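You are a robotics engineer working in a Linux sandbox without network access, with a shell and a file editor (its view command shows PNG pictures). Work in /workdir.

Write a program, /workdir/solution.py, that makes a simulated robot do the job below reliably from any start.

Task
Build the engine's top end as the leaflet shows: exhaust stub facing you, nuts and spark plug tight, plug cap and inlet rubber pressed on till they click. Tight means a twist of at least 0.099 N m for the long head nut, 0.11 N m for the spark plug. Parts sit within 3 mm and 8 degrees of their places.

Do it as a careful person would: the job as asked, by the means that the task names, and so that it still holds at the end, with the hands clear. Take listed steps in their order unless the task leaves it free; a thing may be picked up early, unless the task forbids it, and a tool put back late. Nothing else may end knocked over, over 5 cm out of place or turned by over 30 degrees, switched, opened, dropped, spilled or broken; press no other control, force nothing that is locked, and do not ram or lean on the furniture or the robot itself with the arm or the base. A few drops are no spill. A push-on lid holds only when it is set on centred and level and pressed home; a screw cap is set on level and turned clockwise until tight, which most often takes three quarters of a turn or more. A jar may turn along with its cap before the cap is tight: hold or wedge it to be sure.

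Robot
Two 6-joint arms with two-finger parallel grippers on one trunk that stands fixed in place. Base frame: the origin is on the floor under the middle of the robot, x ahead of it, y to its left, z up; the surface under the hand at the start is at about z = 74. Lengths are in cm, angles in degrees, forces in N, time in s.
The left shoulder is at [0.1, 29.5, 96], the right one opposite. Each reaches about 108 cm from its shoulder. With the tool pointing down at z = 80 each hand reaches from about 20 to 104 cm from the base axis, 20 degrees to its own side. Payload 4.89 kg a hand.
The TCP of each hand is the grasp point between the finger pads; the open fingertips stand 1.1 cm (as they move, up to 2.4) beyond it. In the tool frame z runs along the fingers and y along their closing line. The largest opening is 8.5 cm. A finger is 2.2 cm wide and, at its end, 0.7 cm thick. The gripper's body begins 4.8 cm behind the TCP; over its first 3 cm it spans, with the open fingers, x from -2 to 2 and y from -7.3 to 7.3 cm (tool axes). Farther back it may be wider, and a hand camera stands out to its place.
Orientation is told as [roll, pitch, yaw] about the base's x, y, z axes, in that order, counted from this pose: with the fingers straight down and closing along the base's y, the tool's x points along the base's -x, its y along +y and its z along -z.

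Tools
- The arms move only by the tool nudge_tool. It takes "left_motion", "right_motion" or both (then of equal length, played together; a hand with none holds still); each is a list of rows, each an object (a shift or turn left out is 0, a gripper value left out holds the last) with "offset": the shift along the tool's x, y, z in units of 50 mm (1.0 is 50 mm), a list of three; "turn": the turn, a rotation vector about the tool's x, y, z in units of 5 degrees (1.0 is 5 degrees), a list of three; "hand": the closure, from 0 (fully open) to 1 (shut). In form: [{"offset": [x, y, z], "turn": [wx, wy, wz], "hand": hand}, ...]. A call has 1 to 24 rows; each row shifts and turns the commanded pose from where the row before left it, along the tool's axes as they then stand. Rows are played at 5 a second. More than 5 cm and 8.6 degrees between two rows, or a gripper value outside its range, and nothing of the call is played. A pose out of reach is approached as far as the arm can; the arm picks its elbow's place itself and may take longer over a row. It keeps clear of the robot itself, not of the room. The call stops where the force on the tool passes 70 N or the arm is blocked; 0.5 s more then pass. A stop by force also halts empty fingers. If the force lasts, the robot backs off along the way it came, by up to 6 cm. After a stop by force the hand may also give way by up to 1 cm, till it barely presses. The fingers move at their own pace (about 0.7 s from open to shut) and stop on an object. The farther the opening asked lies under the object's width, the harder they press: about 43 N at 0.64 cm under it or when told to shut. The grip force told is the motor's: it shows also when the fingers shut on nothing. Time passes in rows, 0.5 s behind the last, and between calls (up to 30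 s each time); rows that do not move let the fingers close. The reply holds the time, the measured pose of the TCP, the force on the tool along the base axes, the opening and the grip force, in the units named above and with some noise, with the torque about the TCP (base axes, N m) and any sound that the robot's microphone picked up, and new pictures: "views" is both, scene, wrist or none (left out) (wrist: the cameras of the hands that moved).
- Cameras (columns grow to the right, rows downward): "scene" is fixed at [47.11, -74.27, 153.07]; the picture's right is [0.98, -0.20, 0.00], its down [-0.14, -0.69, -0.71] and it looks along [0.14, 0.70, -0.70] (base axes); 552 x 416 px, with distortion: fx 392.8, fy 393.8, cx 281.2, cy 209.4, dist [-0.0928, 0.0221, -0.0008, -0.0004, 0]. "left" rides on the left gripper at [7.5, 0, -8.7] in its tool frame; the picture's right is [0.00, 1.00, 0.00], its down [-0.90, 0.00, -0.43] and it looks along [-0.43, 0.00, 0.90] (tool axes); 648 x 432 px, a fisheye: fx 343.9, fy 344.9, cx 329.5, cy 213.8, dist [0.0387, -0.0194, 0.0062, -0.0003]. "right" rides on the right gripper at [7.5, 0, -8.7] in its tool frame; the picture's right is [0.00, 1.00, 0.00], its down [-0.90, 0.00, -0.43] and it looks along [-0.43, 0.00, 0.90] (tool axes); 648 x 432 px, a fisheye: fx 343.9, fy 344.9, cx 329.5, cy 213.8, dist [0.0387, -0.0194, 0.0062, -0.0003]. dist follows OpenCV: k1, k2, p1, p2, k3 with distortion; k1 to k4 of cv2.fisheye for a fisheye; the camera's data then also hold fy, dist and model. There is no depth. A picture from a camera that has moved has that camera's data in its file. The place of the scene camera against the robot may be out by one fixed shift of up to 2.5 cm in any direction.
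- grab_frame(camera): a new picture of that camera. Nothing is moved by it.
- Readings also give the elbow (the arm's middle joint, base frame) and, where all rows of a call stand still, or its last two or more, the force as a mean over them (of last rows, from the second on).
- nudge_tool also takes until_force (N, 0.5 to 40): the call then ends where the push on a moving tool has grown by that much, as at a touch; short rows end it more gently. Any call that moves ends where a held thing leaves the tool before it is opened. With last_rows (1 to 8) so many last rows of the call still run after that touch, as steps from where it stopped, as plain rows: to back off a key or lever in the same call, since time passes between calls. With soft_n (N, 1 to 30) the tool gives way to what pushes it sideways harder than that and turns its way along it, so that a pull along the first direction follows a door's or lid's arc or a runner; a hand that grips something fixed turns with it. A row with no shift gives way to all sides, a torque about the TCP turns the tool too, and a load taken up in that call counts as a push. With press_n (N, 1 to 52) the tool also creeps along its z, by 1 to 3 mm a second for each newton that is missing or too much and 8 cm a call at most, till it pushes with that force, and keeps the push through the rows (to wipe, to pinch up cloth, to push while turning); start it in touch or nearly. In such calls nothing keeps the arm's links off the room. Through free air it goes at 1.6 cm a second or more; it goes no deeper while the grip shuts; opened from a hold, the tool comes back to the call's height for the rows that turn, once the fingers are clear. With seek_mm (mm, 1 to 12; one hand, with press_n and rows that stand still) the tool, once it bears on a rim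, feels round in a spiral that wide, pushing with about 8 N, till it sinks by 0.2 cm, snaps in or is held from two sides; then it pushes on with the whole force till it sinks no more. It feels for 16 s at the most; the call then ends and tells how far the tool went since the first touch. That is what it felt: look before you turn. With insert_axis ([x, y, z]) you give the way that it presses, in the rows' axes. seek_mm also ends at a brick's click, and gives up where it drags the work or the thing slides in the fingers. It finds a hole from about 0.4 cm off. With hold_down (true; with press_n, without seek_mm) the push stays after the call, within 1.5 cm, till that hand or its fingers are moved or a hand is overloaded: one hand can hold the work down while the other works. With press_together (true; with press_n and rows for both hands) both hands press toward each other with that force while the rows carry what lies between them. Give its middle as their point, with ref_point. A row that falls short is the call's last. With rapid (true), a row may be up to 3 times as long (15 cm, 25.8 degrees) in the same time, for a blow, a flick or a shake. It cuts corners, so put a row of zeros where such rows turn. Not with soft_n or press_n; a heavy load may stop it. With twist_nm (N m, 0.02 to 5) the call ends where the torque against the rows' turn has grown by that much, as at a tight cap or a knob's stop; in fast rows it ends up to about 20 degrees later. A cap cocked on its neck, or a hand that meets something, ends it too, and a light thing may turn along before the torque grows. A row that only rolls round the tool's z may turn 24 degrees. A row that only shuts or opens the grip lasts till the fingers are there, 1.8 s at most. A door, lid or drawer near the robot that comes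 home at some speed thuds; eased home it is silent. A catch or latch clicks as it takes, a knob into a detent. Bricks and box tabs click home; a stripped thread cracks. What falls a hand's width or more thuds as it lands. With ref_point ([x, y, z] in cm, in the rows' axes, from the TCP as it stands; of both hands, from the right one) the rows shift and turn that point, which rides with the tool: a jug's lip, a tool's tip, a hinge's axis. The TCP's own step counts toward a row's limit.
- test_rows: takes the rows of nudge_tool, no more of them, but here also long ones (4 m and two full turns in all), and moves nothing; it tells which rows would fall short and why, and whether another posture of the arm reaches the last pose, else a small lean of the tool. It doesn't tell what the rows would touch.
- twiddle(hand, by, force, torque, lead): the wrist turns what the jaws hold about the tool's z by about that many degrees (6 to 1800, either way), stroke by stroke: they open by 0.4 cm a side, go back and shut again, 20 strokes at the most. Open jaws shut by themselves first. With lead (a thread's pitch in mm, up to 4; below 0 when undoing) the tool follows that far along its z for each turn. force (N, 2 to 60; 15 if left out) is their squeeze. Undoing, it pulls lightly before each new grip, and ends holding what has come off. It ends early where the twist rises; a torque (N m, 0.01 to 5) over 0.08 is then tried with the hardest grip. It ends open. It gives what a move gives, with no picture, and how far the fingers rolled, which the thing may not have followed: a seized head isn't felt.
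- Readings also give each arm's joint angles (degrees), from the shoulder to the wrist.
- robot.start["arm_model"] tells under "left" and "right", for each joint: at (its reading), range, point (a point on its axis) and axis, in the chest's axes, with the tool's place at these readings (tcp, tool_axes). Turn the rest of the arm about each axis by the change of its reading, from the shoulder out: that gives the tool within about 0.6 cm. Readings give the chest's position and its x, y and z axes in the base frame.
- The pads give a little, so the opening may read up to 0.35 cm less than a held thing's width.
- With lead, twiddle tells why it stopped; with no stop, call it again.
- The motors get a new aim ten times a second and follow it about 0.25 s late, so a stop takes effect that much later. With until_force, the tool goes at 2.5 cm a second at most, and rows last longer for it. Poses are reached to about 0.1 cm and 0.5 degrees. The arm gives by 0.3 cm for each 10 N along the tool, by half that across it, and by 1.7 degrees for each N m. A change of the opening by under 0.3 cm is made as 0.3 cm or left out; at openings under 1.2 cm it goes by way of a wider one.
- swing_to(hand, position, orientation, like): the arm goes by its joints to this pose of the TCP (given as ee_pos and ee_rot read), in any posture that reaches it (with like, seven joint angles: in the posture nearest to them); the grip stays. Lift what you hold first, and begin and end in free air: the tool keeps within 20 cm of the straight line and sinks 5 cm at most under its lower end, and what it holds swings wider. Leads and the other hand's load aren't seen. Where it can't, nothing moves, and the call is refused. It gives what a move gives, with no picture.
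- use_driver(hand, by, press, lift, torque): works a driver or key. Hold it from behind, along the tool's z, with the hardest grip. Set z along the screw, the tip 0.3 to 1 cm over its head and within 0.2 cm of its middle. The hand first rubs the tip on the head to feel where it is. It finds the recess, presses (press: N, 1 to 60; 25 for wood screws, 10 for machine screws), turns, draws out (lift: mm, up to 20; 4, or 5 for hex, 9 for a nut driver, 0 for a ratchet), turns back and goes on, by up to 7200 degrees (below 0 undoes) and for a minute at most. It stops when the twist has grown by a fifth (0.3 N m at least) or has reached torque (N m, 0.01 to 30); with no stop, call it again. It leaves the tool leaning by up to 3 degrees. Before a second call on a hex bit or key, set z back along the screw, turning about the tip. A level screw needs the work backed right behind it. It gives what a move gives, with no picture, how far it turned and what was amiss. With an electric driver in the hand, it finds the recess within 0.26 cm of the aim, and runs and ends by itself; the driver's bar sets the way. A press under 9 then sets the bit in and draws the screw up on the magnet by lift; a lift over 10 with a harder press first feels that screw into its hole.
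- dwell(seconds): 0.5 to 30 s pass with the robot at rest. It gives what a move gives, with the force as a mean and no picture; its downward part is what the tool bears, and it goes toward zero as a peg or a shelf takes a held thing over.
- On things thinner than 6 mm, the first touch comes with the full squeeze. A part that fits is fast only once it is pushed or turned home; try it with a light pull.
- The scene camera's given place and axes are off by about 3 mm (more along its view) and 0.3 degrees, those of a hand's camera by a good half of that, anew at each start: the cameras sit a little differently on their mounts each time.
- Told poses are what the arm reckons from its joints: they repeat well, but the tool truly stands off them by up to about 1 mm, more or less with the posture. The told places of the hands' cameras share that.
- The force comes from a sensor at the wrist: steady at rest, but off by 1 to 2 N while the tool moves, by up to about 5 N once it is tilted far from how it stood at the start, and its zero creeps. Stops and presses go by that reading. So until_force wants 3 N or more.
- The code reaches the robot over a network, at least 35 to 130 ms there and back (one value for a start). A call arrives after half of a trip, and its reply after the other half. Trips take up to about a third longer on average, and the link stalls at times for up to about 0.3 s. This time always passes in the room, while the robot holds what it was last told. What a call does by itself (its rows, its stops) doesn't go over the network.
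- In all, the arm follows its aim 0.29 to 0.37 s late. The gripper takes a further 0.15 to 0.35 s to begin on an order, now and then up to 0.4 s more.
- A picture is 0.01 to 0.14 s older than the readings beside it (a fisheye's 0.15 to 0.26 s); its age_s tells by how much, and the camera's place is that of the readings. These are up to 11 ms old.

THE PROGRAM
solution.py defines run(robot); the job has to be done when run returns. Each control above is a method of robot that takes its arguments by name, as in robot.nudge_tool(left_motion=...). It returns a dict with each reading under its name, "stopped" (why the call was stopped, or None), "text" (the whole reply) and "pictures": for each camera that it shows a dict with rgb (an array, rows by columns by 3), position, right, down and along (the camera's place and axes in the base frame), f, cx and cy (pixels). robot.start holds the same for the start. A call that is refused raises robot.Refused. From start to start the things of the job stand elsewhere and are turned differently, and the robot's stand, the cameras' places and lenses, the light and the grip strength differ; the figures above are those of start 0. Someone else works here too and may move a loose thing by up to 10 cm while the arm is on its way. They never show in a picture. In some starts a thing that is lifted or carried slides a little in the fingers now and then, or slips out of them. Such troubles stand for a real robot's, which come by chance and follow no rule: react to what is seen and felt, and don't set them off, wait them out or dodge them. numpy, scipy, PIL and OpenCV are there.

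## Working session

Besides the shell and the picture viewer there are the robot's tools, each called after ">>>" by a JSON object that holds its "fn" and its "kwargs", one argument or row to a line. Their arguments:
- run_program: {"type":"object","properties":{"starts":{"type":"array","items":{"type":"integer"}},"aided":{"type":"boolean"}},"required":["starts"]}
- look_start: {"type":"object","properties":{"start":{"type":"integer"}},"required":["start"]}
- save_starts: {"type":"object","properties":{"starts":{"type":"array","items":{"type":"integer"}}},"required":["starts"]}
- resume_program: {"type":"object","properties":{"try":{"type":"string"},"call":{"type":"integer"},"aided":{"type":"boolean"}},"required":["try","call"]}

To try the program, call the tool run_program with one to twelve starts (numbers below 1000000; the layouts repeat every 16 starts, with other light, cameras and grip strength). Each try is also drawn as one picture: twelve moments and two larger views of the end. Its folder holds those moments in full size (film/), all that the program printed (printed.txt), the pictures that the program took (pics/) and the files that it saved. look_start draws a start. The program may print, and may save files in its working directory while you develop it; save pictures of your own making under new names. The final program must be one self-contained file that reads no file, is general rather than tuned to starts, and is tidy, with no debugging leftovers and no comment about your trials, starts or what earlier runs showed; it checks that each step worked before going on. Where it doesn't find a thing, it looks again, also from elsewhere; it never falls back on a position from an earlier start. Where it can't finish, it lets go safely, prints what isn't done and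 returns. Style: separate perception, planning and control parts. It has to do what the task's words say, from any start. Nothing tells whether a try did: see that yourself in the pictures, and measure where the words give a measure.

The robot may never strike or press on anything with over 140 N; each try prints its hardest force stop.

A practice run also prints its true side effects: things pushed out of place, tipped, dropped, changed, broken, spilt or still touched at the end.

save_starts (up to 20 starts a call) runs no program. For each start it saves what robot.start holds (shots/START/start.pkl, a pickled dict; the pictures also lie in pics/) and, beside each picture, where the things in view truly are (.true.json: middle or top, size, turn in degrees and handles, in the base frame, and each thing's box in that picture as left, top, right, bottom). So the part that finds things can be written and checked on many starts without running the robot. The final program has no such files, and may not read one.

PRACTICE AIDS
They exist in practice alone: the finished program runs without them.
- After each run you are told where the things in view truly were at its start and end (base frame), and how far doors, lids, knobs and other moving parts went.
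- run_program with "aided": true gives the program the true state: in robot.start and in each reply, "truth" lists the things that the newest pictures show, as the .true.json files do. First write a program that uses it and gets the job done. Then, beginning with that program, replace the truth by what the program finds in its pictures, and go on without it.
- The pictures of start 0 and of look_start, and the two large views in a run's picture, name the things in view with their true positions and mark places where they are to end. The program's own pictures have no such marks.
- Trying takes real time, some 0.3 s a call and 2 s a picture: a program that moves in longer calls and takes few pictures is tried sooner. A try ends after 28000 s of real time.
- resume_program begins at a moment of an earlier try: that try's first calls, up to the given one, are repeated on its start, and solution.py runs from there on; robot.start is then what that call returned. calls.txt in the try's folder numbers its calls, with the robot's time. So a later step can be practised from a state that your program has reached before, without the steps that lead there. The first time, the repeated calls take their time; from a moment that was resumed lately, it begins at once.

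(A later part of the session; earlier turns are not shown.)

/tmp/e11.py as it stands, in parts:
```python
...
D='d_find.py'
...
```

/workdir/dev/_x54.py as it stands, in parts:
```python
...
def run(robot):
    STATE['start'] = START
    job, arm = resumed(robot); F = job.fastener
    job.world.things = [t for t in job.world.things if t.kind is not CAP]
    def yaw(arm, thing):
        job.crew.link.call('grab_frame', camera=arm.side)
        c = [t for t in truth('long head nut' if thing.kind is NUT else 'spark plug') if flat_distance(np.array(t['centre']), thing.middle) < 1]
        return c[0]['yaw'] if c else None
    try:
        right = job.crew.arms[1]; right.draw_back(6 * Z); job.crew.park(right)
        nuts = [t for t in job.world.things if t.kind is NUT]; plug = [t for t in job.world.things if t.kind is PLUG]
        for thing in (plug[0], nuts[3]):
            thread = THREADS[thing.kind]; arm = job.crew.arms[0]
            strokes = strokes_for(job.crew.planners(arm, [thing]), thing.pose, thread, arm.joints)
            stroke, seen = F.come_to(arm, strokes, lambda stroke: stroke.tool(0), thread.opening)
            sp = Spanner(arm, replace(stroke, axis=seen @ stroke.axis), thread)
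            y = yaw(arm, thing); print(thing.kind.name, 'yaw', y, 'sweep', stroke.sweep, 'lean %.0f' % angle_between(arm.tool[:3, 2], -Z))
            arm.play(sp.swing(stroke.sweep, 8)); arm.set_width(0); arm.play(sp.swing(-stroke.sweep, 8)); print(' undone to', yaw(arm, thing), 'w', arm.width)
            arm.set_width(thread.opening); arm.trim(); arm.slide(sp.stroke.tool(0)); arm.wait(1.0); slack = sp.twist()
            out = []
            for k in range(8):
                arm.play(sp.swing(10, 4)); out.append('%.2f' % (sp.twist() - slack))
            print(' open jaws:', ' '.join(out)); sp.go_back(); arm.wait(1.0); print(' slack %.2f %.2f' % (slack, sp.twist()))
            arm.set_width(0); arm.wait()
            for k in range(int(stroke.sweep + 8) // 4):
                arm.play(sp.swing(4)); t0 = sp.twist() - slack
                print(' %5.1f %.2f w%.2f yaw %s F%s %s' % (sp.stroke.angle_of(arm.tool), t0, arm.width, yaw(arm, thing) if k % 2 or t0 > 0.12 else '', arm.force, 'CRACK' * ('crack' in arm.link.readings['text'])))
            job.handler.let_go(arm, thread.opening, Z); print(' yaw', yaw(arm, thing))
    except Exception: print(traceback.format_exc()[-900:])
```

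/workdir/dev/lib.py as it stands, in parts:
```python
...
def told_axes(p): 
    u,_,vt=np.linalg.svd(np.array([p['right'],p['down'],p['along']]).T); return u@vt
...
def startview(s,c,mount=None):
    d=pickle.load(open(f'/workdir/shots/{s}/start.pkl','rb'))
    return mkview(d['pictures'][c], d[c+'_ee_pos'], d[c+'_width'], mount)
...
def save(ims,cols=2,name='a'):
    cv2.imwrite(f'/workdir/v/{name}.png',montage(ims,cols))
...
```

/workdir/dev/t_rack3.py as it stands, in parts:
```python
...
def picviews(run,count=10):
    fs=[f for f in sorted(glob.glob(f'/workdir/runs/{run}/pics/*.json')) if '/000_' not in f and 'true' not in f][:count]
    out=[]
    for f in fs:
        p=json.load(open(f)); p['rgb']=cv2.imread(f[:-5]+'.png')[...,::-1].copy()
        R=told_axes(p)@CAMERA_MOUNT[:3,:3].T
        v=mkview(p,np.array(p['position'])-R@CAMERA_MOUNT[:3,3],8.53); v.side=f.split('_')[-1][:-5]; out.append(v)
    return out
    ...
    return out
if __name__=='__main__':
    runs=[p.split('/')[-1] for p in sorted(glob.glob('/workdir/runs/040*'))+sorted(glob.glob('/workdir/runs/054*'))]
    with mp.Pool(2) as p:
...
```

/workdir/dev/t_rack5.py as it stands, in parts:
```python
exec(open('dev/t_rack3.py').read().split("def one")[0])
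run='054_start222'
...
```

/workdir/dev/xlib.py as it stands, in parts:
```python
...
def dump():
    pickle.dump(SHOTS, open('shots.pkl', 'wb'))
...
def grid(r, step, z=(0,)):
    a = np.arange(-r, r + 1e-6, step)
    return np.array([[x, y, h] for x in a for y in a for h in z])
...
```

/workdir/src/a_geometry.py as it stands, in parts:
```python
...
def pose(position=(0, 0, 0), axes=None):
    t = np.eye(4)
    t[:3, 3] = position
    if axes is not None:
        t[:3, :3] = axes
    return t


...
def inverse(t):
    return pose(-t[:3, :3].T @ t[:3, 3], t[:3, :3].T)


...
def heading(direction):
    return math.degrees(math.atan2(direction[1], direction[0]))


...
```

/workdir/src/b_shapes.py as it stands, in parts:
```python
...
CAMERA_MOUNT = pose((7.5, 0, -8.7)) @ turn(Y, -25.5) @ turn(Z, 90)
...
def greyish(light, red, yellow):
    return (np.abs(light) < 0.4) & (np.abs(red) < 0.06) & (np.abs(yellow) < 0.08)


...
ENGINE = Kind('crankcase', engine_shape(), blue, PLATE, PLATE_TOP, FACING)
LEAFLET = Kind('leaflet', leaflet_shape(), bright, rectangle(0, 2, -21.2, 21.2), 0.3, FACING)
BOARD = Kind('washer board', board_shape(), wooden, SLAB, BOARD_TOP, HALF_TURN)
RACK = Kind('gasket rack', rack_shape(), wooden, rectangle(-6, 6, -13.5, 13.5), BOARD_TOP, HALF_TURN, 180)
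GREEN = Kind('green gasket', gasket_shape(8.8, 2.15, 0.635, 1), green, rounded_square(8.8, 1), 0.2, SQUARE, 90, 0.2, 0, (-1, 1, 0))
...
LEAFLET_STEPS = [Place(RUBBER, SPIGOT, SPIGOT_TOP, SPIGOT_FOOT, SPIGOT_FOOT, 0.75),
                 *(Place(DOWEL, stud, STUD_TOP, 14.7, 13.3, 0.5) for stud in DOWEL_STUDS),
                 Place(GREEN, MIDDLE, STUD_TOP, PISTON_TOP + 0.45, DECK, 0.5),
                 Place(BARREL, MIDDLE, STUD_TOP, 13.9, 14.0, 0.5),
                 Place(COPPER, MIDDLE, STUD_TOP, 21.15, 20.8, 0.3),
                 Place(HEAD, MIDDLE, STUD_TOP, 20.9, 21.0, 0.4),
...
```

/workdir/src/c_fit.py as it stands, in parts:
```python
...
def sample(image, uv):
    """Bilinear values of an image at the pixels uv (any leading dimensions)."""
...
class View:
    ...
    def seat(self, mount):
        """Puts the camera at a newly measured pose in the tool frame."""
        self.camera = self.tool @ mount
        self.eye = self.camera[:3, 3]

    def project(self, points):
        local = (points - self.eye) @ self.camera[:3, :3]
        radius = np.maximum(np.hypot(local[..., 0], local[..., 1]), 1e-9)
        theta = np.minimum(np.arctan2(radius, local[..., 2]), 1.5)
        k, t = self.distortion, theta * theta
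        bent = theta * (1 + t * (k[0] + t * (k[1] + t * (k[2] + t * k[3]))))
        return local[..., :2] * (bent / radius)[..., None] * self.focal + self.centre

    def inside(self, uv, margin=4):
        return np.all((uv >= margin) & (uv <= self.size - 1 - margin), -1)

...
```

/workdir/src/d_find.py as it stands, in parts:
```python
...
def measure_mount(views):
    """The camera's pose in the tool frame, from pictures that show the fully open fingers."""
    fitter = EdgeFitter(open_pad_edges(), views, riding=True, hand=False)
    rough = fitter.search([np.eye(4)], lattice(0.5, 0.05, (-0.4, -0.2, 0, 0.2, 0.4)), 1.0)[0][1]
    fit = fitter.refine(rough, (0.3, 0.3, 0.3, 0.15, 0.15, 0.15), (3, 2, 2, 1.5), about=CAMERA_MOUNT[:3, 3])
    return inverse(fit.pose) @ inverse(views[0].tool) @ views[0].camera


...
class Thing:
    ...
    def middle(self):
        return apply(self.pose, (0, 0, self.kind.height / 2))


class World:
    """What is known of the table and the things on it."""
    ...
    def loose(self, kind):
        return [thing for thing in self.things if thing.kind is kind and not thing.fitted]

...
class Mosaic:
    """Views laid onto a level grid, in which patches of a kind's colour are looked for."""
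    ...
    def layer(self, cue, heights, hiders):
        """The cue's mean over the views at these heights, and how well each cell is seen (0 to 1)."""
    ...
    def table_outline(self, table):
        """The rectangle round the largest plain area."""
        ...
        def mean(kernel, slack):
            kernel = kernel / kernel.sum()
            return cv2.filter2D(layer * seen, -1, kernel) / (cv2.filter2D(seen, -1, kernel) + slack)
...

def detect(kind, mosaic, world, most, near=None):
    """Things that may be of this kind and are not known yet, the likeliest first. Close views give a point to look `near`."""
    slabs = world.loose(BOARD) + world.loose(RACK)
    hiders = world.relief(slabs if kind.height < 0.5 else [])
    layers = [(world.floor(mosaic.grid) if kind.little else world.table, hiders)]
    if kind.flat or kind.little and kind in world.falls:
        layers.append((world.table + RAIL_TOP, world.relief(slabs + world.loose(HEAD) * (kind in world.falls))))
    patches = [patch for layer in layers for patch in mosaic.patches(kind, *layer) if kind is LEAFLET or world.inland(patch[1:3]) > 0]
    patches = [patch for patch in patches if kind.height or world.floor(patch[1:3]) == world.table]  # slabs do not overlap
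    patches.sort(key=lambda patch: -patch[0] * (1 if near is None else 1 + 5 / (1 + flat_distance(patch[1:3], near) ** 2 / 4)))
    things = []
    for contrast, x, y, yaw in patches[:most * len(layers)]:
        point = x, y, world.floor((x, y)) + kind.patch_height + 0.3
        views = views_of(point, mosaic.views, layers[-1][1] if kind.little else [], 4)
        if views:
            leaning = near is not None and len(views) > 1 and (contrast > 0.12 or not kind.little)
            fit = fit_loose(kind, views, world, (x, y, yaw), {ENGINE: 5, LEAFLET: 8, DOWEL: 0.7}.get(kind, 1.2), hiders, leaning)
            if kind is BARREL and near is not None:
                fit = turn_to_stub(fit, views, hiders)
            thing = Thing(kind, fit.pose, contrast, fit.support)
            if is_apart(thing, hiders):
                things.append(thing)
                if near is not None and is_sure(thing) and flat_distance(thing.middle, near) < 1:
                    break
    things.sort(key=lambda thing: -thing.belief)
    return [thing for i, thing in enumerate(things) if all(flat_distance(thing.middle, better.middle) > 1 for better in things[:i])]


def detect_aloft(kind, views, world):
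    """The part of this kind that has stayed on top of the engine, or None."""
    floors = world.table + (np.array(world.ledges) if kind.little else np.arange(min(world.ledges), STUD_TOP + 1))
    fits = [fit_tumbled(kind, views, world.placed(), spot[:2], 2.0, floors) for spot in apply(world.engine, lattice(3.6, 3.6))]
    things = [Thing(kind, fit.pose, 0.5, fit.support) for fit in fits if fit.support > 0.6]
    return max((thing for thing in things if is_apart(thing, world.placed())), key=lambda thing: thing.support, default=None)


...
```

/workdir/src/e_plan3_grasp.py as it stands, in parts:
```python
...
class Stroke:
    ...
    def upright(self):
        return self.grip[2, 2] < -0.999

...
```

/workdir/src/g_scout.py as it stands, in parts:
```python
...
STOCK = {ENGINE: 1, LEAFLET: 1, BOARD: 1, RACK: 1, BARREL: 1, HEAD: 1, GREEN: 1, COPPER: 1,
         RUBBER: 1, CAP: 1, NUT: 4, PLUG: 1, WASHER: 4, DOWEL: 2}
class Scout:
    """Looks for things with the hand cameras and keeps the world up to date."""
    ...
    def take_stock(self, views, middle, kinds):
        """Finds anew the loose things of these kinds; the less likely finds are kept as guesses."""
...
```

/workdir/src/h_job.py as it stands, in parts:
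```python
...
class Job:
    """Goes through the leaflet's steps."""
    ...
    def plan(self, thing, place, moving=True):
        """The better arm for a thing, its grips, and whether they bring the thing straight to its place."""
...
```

View /workdir/v/a.png

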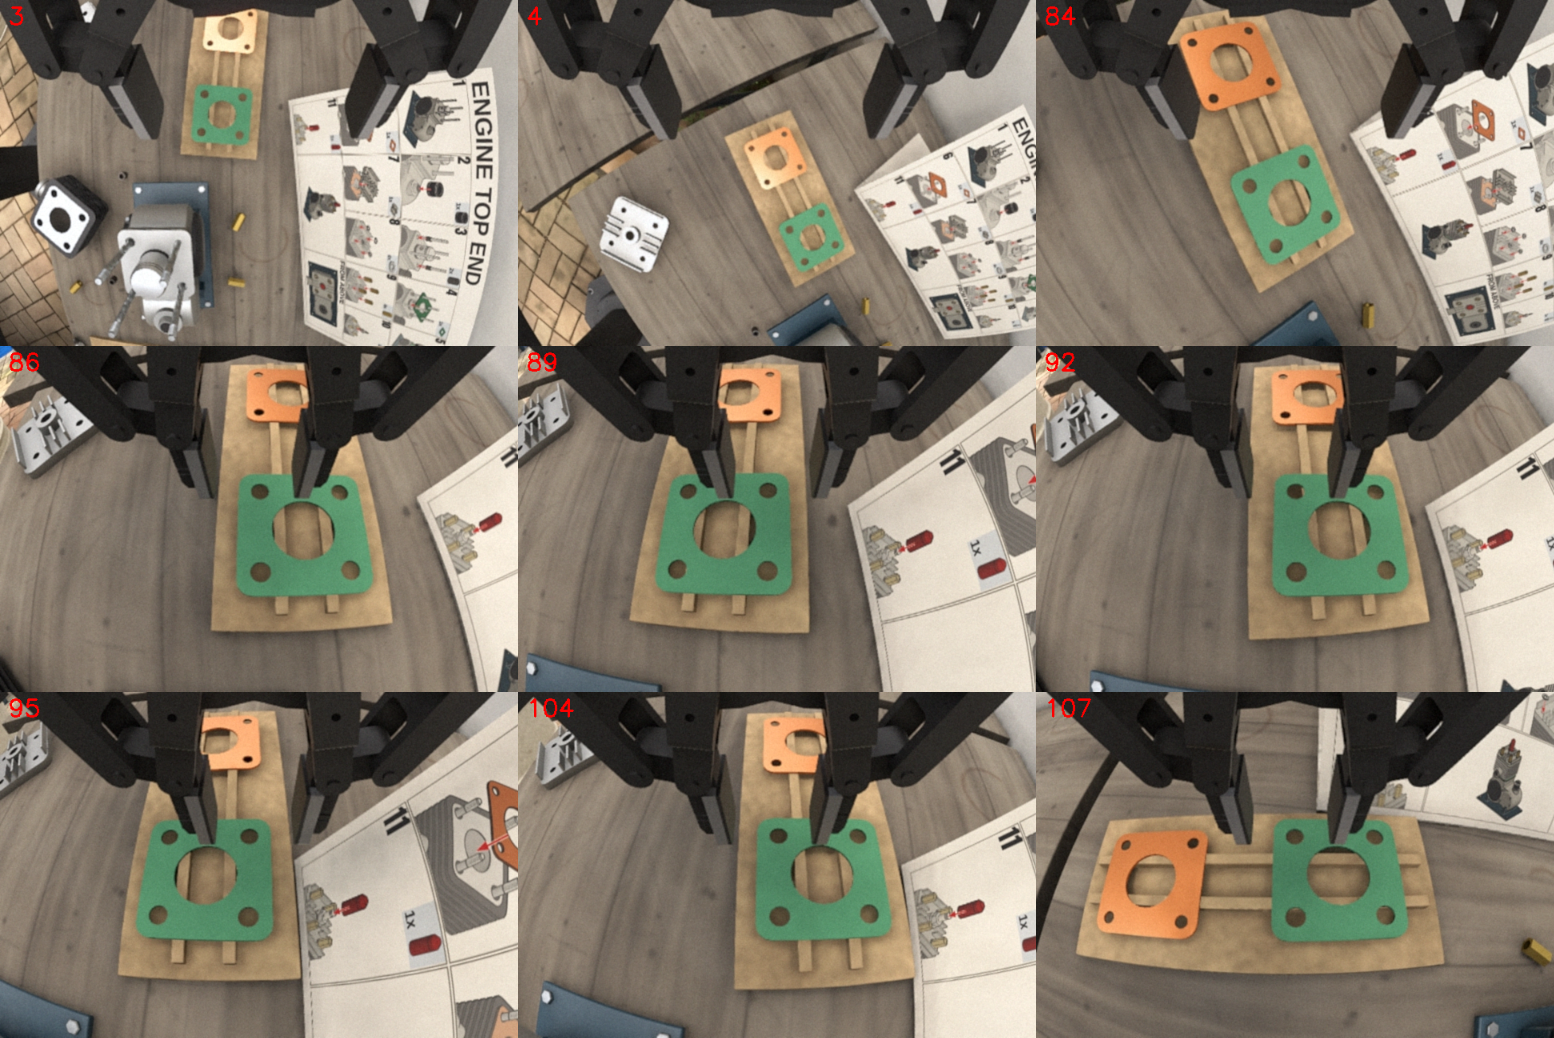

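```bash
cd /workdir; cat > dev/t_rack6.py <<'E'
exec(open('dev/t_rack3.py').read().split("def one")[0])
for run in sys.argv[1:]:
    views=picviews(run)
    for side in ('left','right'):
        own=[v for v in views if v.side==side]; mt=measure_mount(own)
        for v in own: v.seat(mt)
    world=World(74.0); mid=np.array([64.4,-7.2,74])
    m=Mosaic(views,*(mid[:2]+Scout.AREA),74.0); world.outline=m.table_outline(74.0)
    for kind in (ENGINE,LEAFLET,BOARD):
        t=detect(kind,m,world,2)[0]; t.pose=upright((*t.pose[:2,3],74.0),heading(t.pose[:3,0])); world.things.append(t)
    new=detect(RACK,m,world,2)
    keep=World.floor
    src=open('src/d_find.py').read(); a=src.index('def detect(kind'); b=src.index('def detect_aloft')
    old_src='\n'.join(l for l in src[a:b].splitlines() if 'slabs do not overlap' not in l).replace('def detect(','def detect_old(')
    exec(old_src)
    old=detect_old(RACK,m,world,2)
    for name,f in (('old',old),('new',new)): print(run,name,[(np.round(t.middle[:2],1).tolist(),round(float(t.contrast),2),round(t.support,2),round(float(t.belief),3)) for t in f])
E
python3 dev/t_rack6.py 054_start222 040_start206
```

```text
054_start222 old [([73.5, 18.3], 0.5, 0.75, 0.376), ([66.1, -45.6], 0.44, 0.28, 0.124)]
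054_start222 new [([73.5, 18.3], 0.5, 0.75, 0.376)]
040_start206 old [([73.4, 18.3], 0.38, 0.76, 0.289), ([66.1, -45.8], 0.45, 0.28, 0.127)]
040_start206 new [([73.4, 18.3], 0.38, 0.76, 0.289)]
```

>>> {"fn": "save_starts", "kwargs": {
  "starts": [222,206]
}}

```text
shots/222: start.pkl, pics/000_scene.true.json, pics/000_right.true.json, pics/000_left.true.json
shots/206: start.pkl, pics/000_scene.true.json, pics/000_right.true.json, pics/000_left.true.json
```

```bash
cd /workdir; sed -n 110,260p src/f_control.py; cat src/e_plan1.py; cat dev/trace.py
```

```text
                self.aim = self.aim @ pose(5 * np.array(row.get('offset', (0, 0, 0))), spin)
            if reply['stopped'] or 'press_n' in options:
                self.aim = self.tool
                break
        return reply

    def trim(self):
        """Draws the reckoned aim toward the measured pose; for a tool that is at rest in free air."""
        distance, angle = gap(self.aim, self.tool)
        self.aim = blend(self.aim, self.tool, 1.0 if distance > 0.2 or angle > 0.5 else 0.35)

    @staticmethod
    def steps(start, target, step, spin=7.5):
        distance, angle = gap(start, target)
        count = max(1, math.ceil(distance / step), math.ceil(angle / spin))
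        return [blend(start, target, (k + 1) / count) for k in range(count)]

    def slide(self, *targets, step=1.5, **options):
        """Goes straight from pose to pose; gives the reply."""
        tools = [self.aim]
        for target in targets:
            tools += self.steps(tools[-1], target, step)
        return self.play(self.rows(tools[1:]), **options)

    def draw_back(self, offset):
        """Takes empty fingers off a part, also if the robot stops them as they lose touch with it."""
        target = moved(self.aim, offset)
        if 'left the tool' in (self.slide(target, step=1.0)['stopped'] or ''):
            self.slide(target, step=1.0)

    def settle(self, target, within=0.05, tries=3):
        """Comes down onto a pose, anew if the joints, which stick a little, leave the tool beside it."""
        self.slide(target)
        for _ in range(tries):
            self.trim()
            if flat_distance(self.tool[:3, 3], target[:3, 3]) < within and gap(self.tool, target)[0] < 0.12:
                break
            self.slide(moved(target, 0.4 * Z), target)

    def follow(self, route, target, width=None):
        """Goes through the postures of a route and on to the pose `target`; jaws close first, or open last."""
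        self.trim()
        tools = [self.aim]
        for start, end in zip(route, route[1:]):
            fine = self.kinematics.tools(np.linspace(start, end, 60))
            distance, angle = np.sum([gap(a, b) for a, b in zip(fine, fine[1:])], 0)
            count = math.ceil(max(distance / 3.6, angle / 6.5, np.abs(end - start)[:3].max() / 6)) + 1
            shares = np.cumsum(np.r_[0.5, np.ones(count - 1), 0.5]) / count
            for tool in self.kinematics.tools(start + shares[:, None] * (end - start)):
                tools += self.steps(tools[-1], tool, 4.8, 8.4)
        rows = self.rows(tools[1:] + self.steps(tools[-1], target, 4.8, 8.4))
        if width is not None and width < self.width:
            rows[0]['hand'] = self.closure(width)
        elif width is not None:
            rows.append({'hand': self.closure(width)})
        reply = self.play(rows)
        self.trim()
        if not reply['stopped'] and 0.4 < gap(self.tool, target)[0] < 2:
            reply = self.slide(target)
        if reply['stopped'] or gap(self.tool, target)[0] > 1:
            raise Setback(f'the {self.side} arm did not get through ({reply["stopped"]})')

    def set_width(self, width):
        return self.play([{'hand': self.closure(width)}, {}])

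    def press(self, force, rows=8, **options):
        """Pushes straight down; gives the reply."""
        return self.play([{}] * rows, press_n=force, insert_axis=(self.tool[:3, :3].T @ -Z).tolist(), **options)

    def ease(self):
        """Takes the push off a tool that bears on something."""
        for _ in range(4):
            if self.force[2] > 4:
                self.slide(moved(self.aim, 0.035 * self.force[2] * Z))
        self.aim = self.tool

    def wait(self, seconds=0.5):
        return self.link.call('dwell', seconds=seconds)

    def twist(self, point):
        """The torque on the tool about the upright through a point."""
        return float(self.reading('wrist_torque')[2] + np.cross((self.tool[:3, 3] - point) / 100, self.force)[2])

    def look(self):
        """A picture taken at rest."""
        self.wait()
        picture = self.link.call('grab_frame', camera=self.side)['pictures'][self.side]
        axes = nearest_rotation(np.array([picture['right'], picture['down'], picture['along']]).T)
        tool = pose(self.reading('ee_pos'), axes @ CAMERA_MOUNT[:3, :3].T)
        return View(picture, tool @ self.mount, tool, self.width)


class Crew:
    """Moves the two arms among the things on the table: one at a time, while the other is parked."""

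    def __init__(self, link, world):
        self.link, self.world = link, world
        self.arms = [Arm(link, side) for side in ('left', 'right')]

    def other(self, arm):
        return self.arms[arm is self.arms[0]]

    def nearest(self, point):
        return min(self.arms, key=lambda arm: flat_distance(arm.kinematics.points[0], point))

    def planner(self, arm, widths, things, floor=None, parking=False):
        other = self.other(arm)
        centres, radii = other.kinematics.body(other.joints if parking else other.parked, hand_spheres(FULL_OPENING)[-6:])
        placed = [(thing.kind.shape, thing.pose) for thing in things]
        return Planner(arm.kinematics, np.vstack([hand_spheres(width) for width in widths]),
                       Obstacles(floor or self.world.table, placed, centres[0], radii + 2))

    def planners(self, arm, without=()):
        """Gives planners for some openings among the large things, or among the small ones."""
        things = [thing for thing in self.world.things if thing not in without]
        return lambda widths, small: self.planner(arm, widths, [thing for thing in things if thing.small == small],
                                                  self.world.table - 10 * small)

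    def travel(self, arm, tools, width=None, floor=None, parking=False):
        """Goes to the first of these tool poses to which there is a free way, and gives its index."""
        if not parking:
            self.park(self.other(arm))
        planner = self.planner(arm, [min(arm.width, width or arm.width)], self.world.things, floor, parking)
        if arm.load:
            planner.hand = np.vstack([planner.hand, load_spheres(arm.load.kind, arm.load.hold)])
        for index, tool in enumerate(itertools.islice(tools, 6)):
            route = planner.route(arm.joints, arm.kinematics.solve(tool)[0])
            if route:
                arm.follow(route, tool, width)
                return index
        raise Setback(f'the {arm.side} arm has no free way')

    def best_arm(self, plan):
        """The arm for which `plan` gives the cheapest options, and those options."""
        plans = [(options[0].cost, arm.side, arm, options) for arm in self.arms for options in [plan(arm)] if options]
        if not plans:
            raise Setback('neither hand gets to the part')
        return min(plans)[2:]

    def park(self, arm):
        if np.abs(arm.joints - arm.parked).max() > 3:
            self.travel(arm, arm.kinematics.tools(arm.parked), parking=True)


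# ======================================================================================
# Planning: the arms' kinematics, and ways that keep clear of things
# ======================================================================================

def swept_angle(start, end, axis):
    return np.arctan2(np.sum(np.cross(start, end) * axis, -1), np.sum(start * end, -1))


class Kinematics:
    """An arm whose joints 2 to 4 are parallel, in the posture family (elbow up) in which it starts."""

    MARGINS = np.array([5, 5, 8, 6, 6, 3])
    FOLDED = 140  # from this angle of the fifth joint on, the hand may meet the forearm

    def __init__(self, model, chest):
        real = [i for i, (low, high) in enumerate(model['range']) if high > low]
        self.real = real
        self.rest = np.array(model['at'], float)[real]
        self.low, self.high = np.array(model['range'], float)[real].T
        self.points = apply(chest, np.array(model['point'])[real])
        self.axes = unit(np.array(model['axis'])[real] @ chest[:3, :3].T)
        self.tool = chest @ pose(model['tcp'], nearest_rotation(np.array(model['tool_axes']).T))
        self.wrist = self.points[5] + self.axes[5] * ((self.points[4] - self.points[5]) @ self.axes[5])
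        elbow, forearm_end, knuckle = self.points[2:5]
        spheres = [(1, *(self.points[1] + k * (elbow - self.points[0])), 8.0) for k in (0.5, 0.75, 1)]
        spheres += [(2, *(elbow + k * (forearm_end - elbow)), 6.5) for k in np.linspace(0, 1, 8)]
        spheres += [(3, *(forearm_end + k * (knuckle - forearm_end)), 5.6) for k in (-0.3, 0.35, 0.7)]
        spheres += [(3, *(knuckle + k * (self.wrist - knuckle)), 5.2) for k in (-0.22, 0.1, 0.4, 0.7)]
        spheres += [(4, *(self.wrist + k * self.tool[:3, 2]), 4.9) for k in (-2.2, 1, 4.2)]
        self.spheres = np.array(spheres)

    def links(self, joints):
        """How each link has moved from where it was at the start, for rows of joint angles."""
        angles = np.radians(np.atleast_2d(joints) - self.rest)
        motion, motions = np.eye(4), []
        for point, axis, angle in zip(self.points, self.axes, angles.T):
            step = np.tile(np.eye(4), (len(angle), 1, 1))
            step[:, :3, :3] = Rotation.from_rotvec(angle[:, None] * axis).as_matrix()
            step[:, :3, 3] = point - step[:, :3, :3] @ point
            motion = motion @ step
            motions.append(motion)
        return np.stack(motions, 1)

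    def tools(self, joints):
        return self.links(joints)[:, 5] @ self.tool

    def body(self, joints, hand):
        """Centres and radii of spheres that cover the arm and the spheres `hand` on its tool."""
        links = self.links(joints)
        frames = np.concatenate([links[:, self.spheres[:, 0].astype(int)],
                                 np.repeat(links[:, 5:] @ self.tool, len(hand), 1)], 1)
        spheres = np.vstack([self.spheres[:, 1:], hand])
        return np.einsum('nsij,sj->nsi', frames[..., :3, :3], spheres[:, :3]) + frames[..., :3, 3], spheres[:, 3]

    def solve(self, tools):
        """Joint angles for each tool pose; a row of NaN where the arm does not get there."""
        tools = np.concatenate([self.tool[None], np.reshape(tools, (-1, 4, 4))])
        across, along = tools[:, :3, 0], tools[:, :3, 2]
        wrist = tools[:, :3, :3] @ apply(inverse(self.tool), self.wrist) + tools[:, :3, 3] - self.points[0]
        bearing = np.arctan2(wrist[:, 1], wrist[:, 0])
        side = np.sign(np.cross(wrist[0], self.axes[1])[2])
        with np.errstate(invalid='ignore'):
            slew = bearing + side * np.arccos(wrist[0] @ self.axes[1] / np.hypot(wrist[:, 0], wrist[:, 1]))
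            normal = np.c_[np.cos(slew), np.sin(slew), np.zeros(len(slew))]
            link = self.wrist - self.points[4]
            fifth = unit(np.cross(normal, along))
            fifth *= np.sign(fifth[0] @ link)

            def in_plane(vectors):
                return np.sum(vectors * np.cross(Z, normal), 1) + 1j * vectors[..., 2]
            reach = in_plane(wrist - np.linalg.norm(link) * fifth)
            upper = in_plane(self.points[2] - self.points[0])[0]
            fore = reach[0] - upper
            bend = np.arccos((abs(reach) ** 2 - abs(upper) ** 2 - abs(fore) ** 2) / (2 * abs(upper * fore)))
            bend = np.sign(np.angle(fore / upper)) * (bend - bend[0])
            lift = np.angle(reach / (upper + fore * np.exp(1j * bend)))
            angles = np.c_[slew, lift, bend, np.angle(in_plane(fifth)) - lift - bend,
                           swept_angle(normal, along, fifth), swept_angle(fifth, across, along)]
            senses = np.sign(np.sum(self.axes * [Z, normal[0], normal[0], normal[0], fifth[0], along[0]], 1))
            middle = (self.low + self.high) / 2
            joints = middle + wrap(self.rest + np.degrees(angles[1:] - angles[0]) * senses - middle)
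            good = np.all((joints >= self.low + self.MARGINS) & (joints <= self.high - self.MARGINS), 1)
            good &= (np.abs(np.sum(normal * along, 1))[1:] < 0.95) & (joints[:, 4] < self.FOLDED)
        return np.where(good[:, None], joints, np.nan)


class Obstacles:
    """The table, things given as (shape, pose), and spheres."""

    def __init__(self, table, things, centres=np.zeros((0, 3)), radii=np.zeros(0)):
        self.table, self.things, self.centres, self.radii = table, things, centres, radii

    def clearance(self, centres, radii, enough=4.0):
        """For each row of spheres, its least distance from anything, up to `enough`."""
        least = np.minimum((centres[..., 2] - radii - self.table).min(1), enough)
        for shape, place in self.things:
            least = np.minimum(least, (shape.distance(apply(inverse(place), centres), radii + enough) - radii).min(1))
        for centre, radius in zip(self.centres, self.radii):
            least = np.minimum(least, (np.linalg.norm(centres - centre, axis=-1) - radii).min(1) - radius)
        return least


class Planner:
    """Plans for one arm, whose tool carries the spheres `hand`, among obstacles."""

    WEIGHTS = np.array([1.5, 1.3, 1, 0.6, 0.5, 0.3])

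    def __init__(self, kinematics, hand, obstacles):
        self.kinematics, self.hand, self.obstacles = kinematics, hand, obstacles

    def clearance(self, joints):
        joints = np.atleast_2d(joints)
        result = np.full(len(joints), -np.inf)
        reached = np.flatnonzero(~np.isnan(joints).any(1))
        for first in range(0, len(reached), 500):
            some = reached[first:first + 500]
            result[some] = self.obstacles.clearance(*self.kinematics.body(joints[some], self.hand))
        return result

    def free(self, start, end, margins):
        """Whether the straight way between two postures keeps margins that grow from both ends on."""
        count = int(np.abs((end - start) * self.WEIGHTS).max() / 1.5) + 2
        joints = np.linspace(start, end, count)
        tips = self.kinematics.tools(joints)[:, :3, 3]
        wanted = np.minimum.reduce([np.full(count, 3.0),
                                    margins[0] + 0.25 * np.linalg.norm(tips - tips[0], axis=1),
                                    margins[1] + 0.25 * np.linalg.norm(tips - tips[-1], axis=1)])
        return bool(np.all(self.clearance(joints) >= wanted - 0.05))

    def route(self, start, end):
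        """Postures from start to end with free straight ways between them, or None."""
        rooms = np.minimum(self.clearance([start, end]), 3.0)
        first, last = rooms - 0.2 * np.abs(rooms) - 0.05
        if self.free(start, end, (first, last)):
            return [start, end]
        exits = self.detours(start, first)
        entries = self.detours(end, last)
        for out, back in sorted(itertools.product(exits, entries), key=lambda pair: self.length(start, *pair, end))[:150]:
            if self.free(out, back, (first if out is start else 3.0, last if back is end else 3.0)):
                return [start] + [q for q in (out, back) if q is not start and q is not end] + [end]
        return None

    def detours(self, joints, margin):
        """The posture itself, and freely reached postures above it and nearer to the arm's base."""
        tool = self.kinematics.tools(joints)[0]
        inward = unit((self.kinematics.points[0] - tool[:3, 3]) * [1, 1, 0])
        offsets = [up * Z + back * inward + aside * np.cross(Z, inward)
                   for up in (0, 8, 16, 26, 36) for back in (0, 8, 18, 30) for aside in (-12, 0, 12)]
        trials = self.kinematics.solve([moved(tool, offset) for offset in offsets])
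        trials = trials[self.clearance(trials) >= 3.0]
        return [joints] + [q for q in trials if self.free(joints, q, (margin, 3.0))]

    @classmethod
    def length(cls, *postures):
        return float(np.linalg.norm(np.diff(postures, axis=0) * cls.WEIGHTS, axis=1).sum())


# ---- dev tracing (never part of the final program)
import pickle, time as _time, traceback
np.set_printoptions(precision=2, suppress=True, linewidth=200)
_LOG = open('log.txt', 'w'); _S = {'n': 0, 'views': 0, 'link': None, 'job': None}
def log(*a):
    t = _S['link'].readings.get('time', 0) if _S['link'] else 0
    print('%4d %6.1f' % (_S['n'], t), *a, file=_LOG, flush=True)
def _short(r):
    t = r['text']
    keep = [l for l in t.split('\n') if not any(l.startswith(k) for k in ('left_', 'right_', 'left joints', 'right joints', 'chest', 'time', 'stops'))]
    return ' | '.join(keep).replace("the force on the tool changed by as much as was asked; the commanded pose now lies on the row's line, as far along as the tool got", 'TOUCH')[:260]
_call = Link.call
def call(self, name, **kw):
    _S['link'] = self; r = _call(self, name, **kw); _S['n'] += 1
    side = 'left' if 'left_motion' in kw else 'right' if 'right_motion' in kw else None
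    txt = _short(r) if name != 'grab_frame' else ''
    if side and (len(kw) > 1 or txt or any('hand' in row for row in kw[side + '_motion'])):
        log('   .', side[0], len(kw[side + '_motion']), {k: v for k, v in kw.items() if k not in (side + '_motion', 'insert_axis')} or '', np.array(r[side + '_ee_pos']), 'w', r[side + '_width'], 'g', r[side + '_grasp_force'], 'F', np.array(r[side + '_contact_force']), 'Tz', r[side + '_wrist_torque'][2], txt)
    elif 'heard' in txt: log('   .', name, txt)
    if name == 'grab_frame': _S['pic'] = r['pictures'][kw['camera']]
    return r
Link.call = call
_look = Arm.look
def look(self):
    v = _look(self); _S['views'] += 1; v.n = _S['views']; p = _S['pic']
    d = dict(jpg=cv2.imencode('.png', np.asarray(p['rgb'], np.uint8))[1], f=p['f'], fy=p['fy'], cx=p['cx'], cy=p['cy'], dist=p['dist'], camera=v.camera, tool=v.tool, width=v.width, side=self.side)
    if _S['job']: d['world'] = [(t.kind.name, t.pose, t.fitted) for t in _S['job'].world.things]
    if self.load: d['load'] = self.load.kind.name, self.load.hold
    with open('views.pkl', 'ab') as f: pickle.dump(d, f)
    return v
Arm.look = look
def _pose(p): return '%s z%s y%.0f' % (p[:3, 3], p[:3, 2], heading(p[:3, 0]))
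def _wrap(owner, name, after=None, before=None):
    f = owner[name] if isinstance(owner, dict) else getattr(owner, name)
    def g(*a, **k):
        if before: log(before(*a, **k))
        r = f(*a, **k)
        if after: log(after(r, *a, **k))
        return r
    if isinstance(owner, dict): owner[name] = g
    else: setattr(owner, name, g)
_G = globals()
_wrap(_G, 'detect', lambda r, kind, m, *a: 'detect %s v%s: ' % (kind.name, [v.n for v in m.views][-2:]) + '; '.join('%s c%.2f s%.2f%s' % (t.middle, t.contrast, t.support, ' z%.2f' % t.pose[2, 2] if kind.height else '') for t in r))
_wrap(_G, 'fit_again', lambda r, t, v, w: 'again v%d s%.2f/%.2f d%s' % (v.n, r.support, t.support, r.pose[:3, 3] - t.pose[:3, 3]))
_wrap(_G, 'fit_held', lambda r, k, v, h: 'held v%d s%.2f n%d d%s a%.1f' % (v.n, r.support, r.count, r.pose[:3, 3] - h[:3, 3], angle_between(r.pose[:3, 2], h[:3, 2])))
_wrap(_G, 'sight_engine', lambda r, v, w, *a: 'engine v%d d%s at %s' % (v.n, (r @ w.engine)[:2, 3] - w.engine[:2, 3], w.engine[:2, 3]))
#_wrap(_G, 'fit_on_engine', lambda r, p, f, vs, w: 'ON v%d %s s%.2f n%d off%s lean%.1f' % (vs[-1].n, p.kind.name, r.support, r.count, r.pose[:3, 3] - (*p.spot, p.seat), angle_between(r.pose[:3, 2], Z)))
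_wrap(Job, 'plan', lambda r, j, t, p, *a: 'plan %s %s' % (r[0].side, ('cost %.2f lean %.0f open %.1f direct %s' % (r[1][0].cost, angle_between(r[1][0].tool[:3, 2], -Z), r[1][0].opening, r[2])) if r[1] else 'NONE'))
_wrap(Job, 'install', before=lambda j, p: '==== %s %s' % (p.kind.name, p.spot))
_wrap(Handler, 'aim_at', lambda r, h, arm, p: 'aimed lean %.0f err %s' % (angle_between(arm.tool[:3, 2], -Z), (inverse(r[1]) @ arm.tool @ arm.load.hold)[:3, 3] - (*p.spot, p.entry + .3)))
_wrap(Handler, 'lower', lambda r, h, arm, p, e: 'lowered %s' % ((inverse(e) @ arm.tool @ arm.load.hold)[:3, 3] - (*p.spot, 0)))
_wrap(Handler, 'put_down', lambda r, *a: 'put down ' + _pose(r.pose))
_wrap(Spanner, 'twist', lambda r, s: 'twist %.3f w%.2f' % (r, s.arm.width))
_wrap(Spanner, 'tighten', lambda r, s: 'tightened %s' % r)
for _n in ('press_on_top', 'seat_dowel', 'screw'): _wrap(Fastener, _n, lambda r, *a, n=_n: 'done %s %s' % (n, r), lambda *a, n=_n: '-- ' + n)
_follow = Arm.follow
def follow(self, route, target, width=None):
    try: _follow(self, route, target, width)
    except Setback: log('   route', np.array(route).round(0).tolist(), 'target', _pose(target), 'at', _pose(self.tool), self.joints); raise
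Arm.follow = follow
_init = Setback.__init__
def _setback(self, *a): _init(self, *a); log('SETBACK', *a)
Setback.__init__ = _setback
def run(robot):
    t0 = _time.time(); job = _S['job'] = Job(robot)
    try: job.run()
    except Exception: log(traceback.format_exc()); print(traceback.format_exc()[-700:])
    print('calls', _S['n'], 'views', _S['views'], 'real %.0f cpu %.0f' % (_time.time() - t0, _time.process_time()))
_wrap(_G, 'detect_aloft', lambda r, k, vs, w: 'aloft %s v%s: %s' % (k.name, [v.n for v in vs], r and '%s z%.2f s%.2f' % (r.middle, r.pose[2, 2], r.support)))
_wrap(Handler, 'shove', lambda r, h, t: 'shoved to %s' % t.middle, lambda h, t: '-- shove %s' % t.middle)
_wrap(Handler, 'pick', before=lambda h, a, t, g: '-- pick %s z%.2f%s' % (t.middle, t.pose[2, 2], ' shallow' * int(g[0].shallow)))
```

```bash
cd /workdir; cat > dev/t_rack7.py <<'E'
exec(open('dev/t_rack3.py').read().split("def one")[0])
run=sys.argv[1]; s=int(run.split('start')[1])
st=pickle.load(open(f'/workdir/shots/{s}/start.pkl','rb'))
class R: start=st
job=Job(R); world=job.world
views=picviews(run)
for c in ('left','right'):
    p=st['pictures'][c]; Rm=told_axes(p)@CAMERA_MOUNT[:3,:3].T
    print(c,'told mount',Rm.T@(np.array(p['position'])-st[c+'_ee_pos']), st[c+'_ee_rot'])
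middle = np.r_[np.mean([arm.kinematics.points[0][:2] for arm in job.crew.arms], 0) + (68, 0), 74.]
engines = detect(ENGINE, Mosaic(views[:2], middle[:2] - 33, middle[:2] + 33, 74.), world, 1); print([(e.middle,e.belief) for e in engines])
middle=engines[0].pose[:3,3]
for side in ('left','right'):
    own=[v for v in views if v.side==side]; mt=measure_mount(own)
    for v in own: v.seat(mt)
src=open('src/d_find.py').read(); a=src.index('def detect(kind'); b=src.index('def detect_aloft')
if len(sys.argv)>2: exec('\n'.join(l for l in src[a:b].splitlines() if 'slabs do not overlap' not in l))
job.scout.take_stock(views,middle,STOCK)
for t in world.things: print(t.kind.name,t.middle,'%.0f'%heading(t.pose[:3,0]),'%.2f %.2f'%(t.contrast,t.support))
g=world.loose(GREEN)[0]
arm,grips,direct=job.plan(g,LEAFLET_STEPS[3])
rack=world.loose(RACK)[0].pose
for gr in grips[:8]: print(arm.side,'%.2f'%gr.cost,gr.opening,(inverse(rack)@gr.tool)[:3,3],(inverse(rack)@gr.tool)[:3,1])
E
python3 dev/t_rack7.py 054_start222 old
```

```text
left told mount [ 7.469  0.039 -8.733] [0.0, 0.0, -0.1]
right told mount [ 7.456  0.095 -8.644] [-0.1, -0.1, 0.0]
[(array([64.188, -6.988, 73.997]), np.float32(0.17820439))]
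crankcase [64.47  -6.978 74.   ] 0 0.22 0.65
leaflet [85.917 -7.034 74.   ] 6 0.18 0.66
washer board [ 57.807 -43.361  74.   ] -5 0.77 0.95
gasket rack [ 66.114 -45.636  74.   ] 175 0.44 0.28
inlet rubber [ 85.544 -49.196  75.491] -1 0.68 0.86
plug cap [ 45.034 -43.88   75.904] 31 0.71 0.84
head nut [75.382 -5.681 74.627] 180 0.63 0.69
head nut [ 44.398 -18.367  74.603] -139 0.50 0.86
head nut [ 74.84  -16.861  74.684] 171 0.41 0.95
head nut [ 63.765 -22.986  74.636] 74 0.54 0.71
spark plug [ 41.715 -33.642  75.011] 111 0.59 0.74
washer [ 54.544 -34.556  75.774] -0 0.45 0.97
washer [ 53.113 -51.003  75.775] -0 0.49 0.91
washer [ 54.082 -40.035  75.77 ] -0 0.45 0.94
washer [ 53.591 -45.517  75.77 ] -0 0.45 0.93
dowel [ 52.708 -16.355  74.795] -1 0.58 0.65
dowel [ 83.368 -19.635  74.579] -34 0.17 0.50Traceback (most recent call last):
  File "/workdir/dev/t_rack7.py", line 20, in <module>
    g=world.loose(GREEN)[0]
      ~~~~~~~~~~~~~~~~~~^^^
IndexError: list index out of range
```

```bash
cd /workdir; cat > dev/t_out.py <<'E'
exec(open('dev/t_rack3.py').read().split("def one")[0])
def survey(run):
    views=picviews(run); world=World(74.)
    middle=np.array([68.,0,74])
    e=detect(ENGINE, Mosaic(views[:2], middle[:2] - 33, middle[:2] + 33, 74.), world, 1)
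    if e and e[0].belief>0.05: middle=e[0].pose[:3,3]
    for side in ('left','right'):
        own=[v for v in views if v.side==side]; mt=measure_mount(own)
        for v in own: v.seat(mt)
    return views,middle
def one(run):
    views,middle=survey(run)
    m=Mosaic(views,*(middle[:2]+Scout.AREA),74.)
    lay,seen=m.layer(greyish,74.,[])
    o=m.table_outline(74.)
    rgb=[]
    tot=0;w=1e-6
    pts=np.dstack([m.grid,np.full(m.grid.shape[:2],74.)])
    for v,h in zip(views,m.hands):
        uv=v.project(pts); wt=sample(1-h.astype(np.float32),uv)*v.inside(uv)*(2000/np.sum((pts-v.eye)**2,-1))**1.5
        tot=tot+wt[...,None]*cv2.remap(v.rgb.astype(np.float32),uv.astype(np.float32),None,cv2.INTER_LINEAR); w=w+wt
    return run,dict(lay=lay,seen=seen,o=o,low=m.grid[0,0],rgb=(tot/w[...,None]).astype(np.uint8))
if __name__=='__main__':
    runs=[p.split('/')[-1] for p in sorted(glob.glob('/workdir/runs/040*'))+sorted(glob.glob('/workdir/runs/054*'))]
    with mp.Pool(2) as p: D=dict(p.map(one,runs))
    pickle.dump(D,open('dev/outl.pkl','wb'))
    ims=[]
    for run,d in D.items():
        im=np.ascontiguousarray(d['rgb'][...,::-1]//2+(np.dstack([d['lay']>0.55]*3)*np.array([0,100,0])).astype(np.uint8))
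        cv2.polylines(im,[np.round((d['o']-d['low'])/0.25)[:,::-1].astype(np.int32)],True,(0,0,255),2)
        im=np.ascontiguousarray(im[::-1,::-1]); cv2.putText(im,run[-3:],(5,20),0,0.7,(0,255,255),2); ims.append(cv2.resize(im,None,fx=0.8,fy=0.8,interpolation=cv2.INTER_AREA))
    save(ims,4)
E
timeout 550 python3 dev/t_out.py
```

```text
(no output)
```

View /workdir/v/a.png

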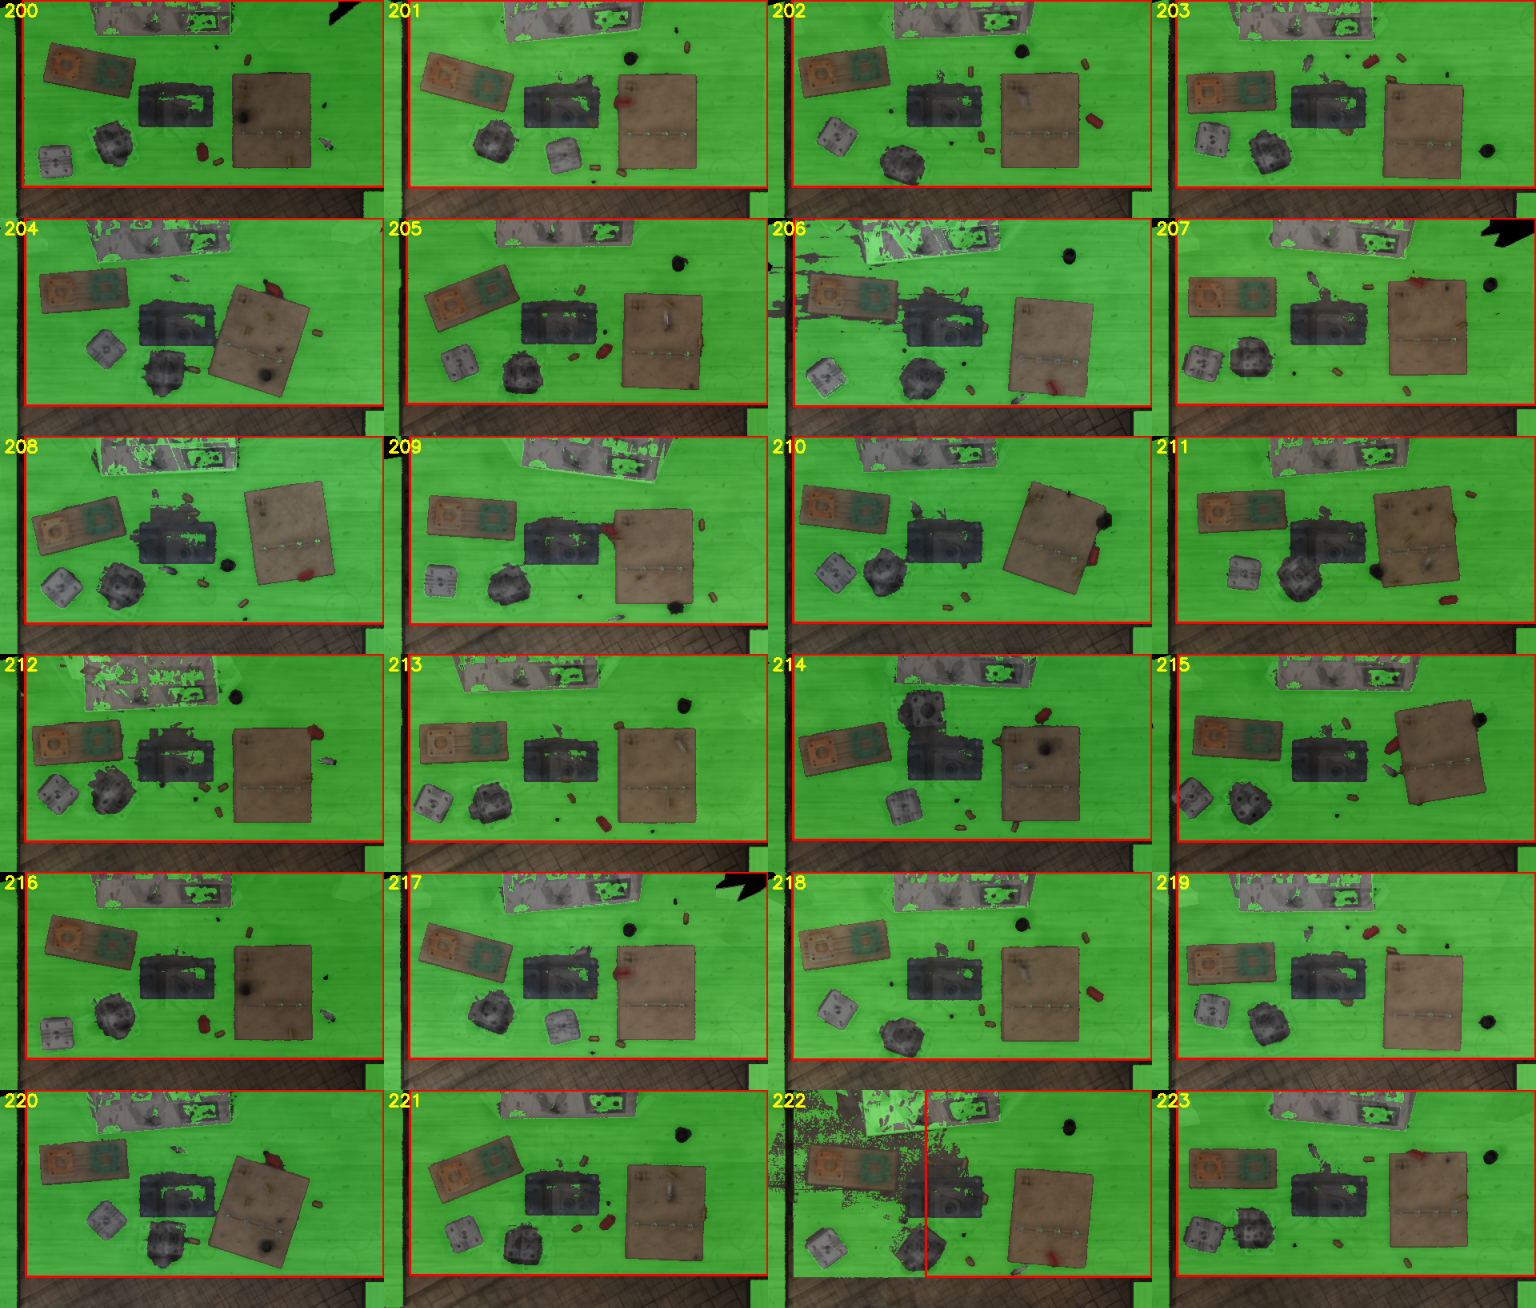

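```bash
cd /workdir; grep -n "def shades" -A22 src/*.py; cat > dev/t_out2.py <<'E'
exec(open('dev/t_out.py').read().split("def one(run)")[0])
for run in ('054_start222','040_start206','054_start212'):
    views,middle=survey(run)
    m=Mosaic(views,*(middle[:2]+Scout.AREA),74.)
    ims=[]
    for v,sh,h in zip(views,m.shades,m.hands):
        g=greyish(*sh.transpose(2,0,1))
        im=raw(v).copy(); im[g[::-1,::-1]]=im[g[::-1,::-1]]//2+np.array([0,120,0],np.uint8)
        ims.append(cv2.resize(im,None,fx=0.48,fy=0.48,interpolation=cv2.INTER_AREA))
    globals().setdefault('ALL',[]).extend(ims)
save(ALL,5)
E
python3 dev/t_out2.py
```

```text
src/c_fit.py:46:    def shades(self, uv):
src/c_fit.py-47-        """Light, red and yellow of each pixel, as log ratios to the greyish colour that prevails at the pixels uv."""
src/c_fit.py-48-        logs = np.log(self.smooth + 10)
src/c_fit.py-49-        some = sample(logs, uv)
src/c_fit.py-50-        middle = np.median(some[np.argsort(np.ptp(some, axis=1))[:len(some) // 2 + 1]], 0)
src/c_fit.py-51-        for _ in range(3):
src/c_fit.py-52-            middle = np.median(some[np.argsort(np.ptp(some - middle, axis=1))[:len(some) // 2 + 1]], 0)
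src/c_fit.py-53-        return (logs - middle) @ np.array([[1 / 3, 1, 0.5], [1 / 3, -1, 0.5], [1 / 3, 0, -1]], np.float32)
src/c_fit.py-54-
src/c_fit.py-55-    def behind_hand(self, points, grown=0.1):
src/c_fit.py-56-        to_tool = inverse(self.tool)
src/c_fit.py-57-        return hand_shape(self.width).hides(apply(to_tool, points), apply(to_tool, self.eye), grown)
src/c_fit.py-58-
src/c_fit.py-59-    def covered_by(self, placed):
src/c_fit.py-60-        """A mask of the pixels that these (shape, pose) pairs cover."""
src/c_fit.py-61-        mask = np.zeros(self.rgb.shape[:2], np.uint8)
src/c_fit.py-62-        for shape, place in placed:
src/c_fit.py-63-            for solid in shape.solids:
src/c_fit.py-64-                points = apply(place, solid.wire)
src/c_fit.py-65-                points = points[unit(points - self.eye) @ self.camera[:3, 2] > 0.15]
src/c_fit.py-66-                if len(points) > 2:
src/c_fit.py-67-                    hull = cv2.convexHull(np.round(8 * self.project(points)).astype(np.int32))
src/c_fit.py-68-                    cv2.fillConvexPoly(mask, hull, 1, shift=3)
```

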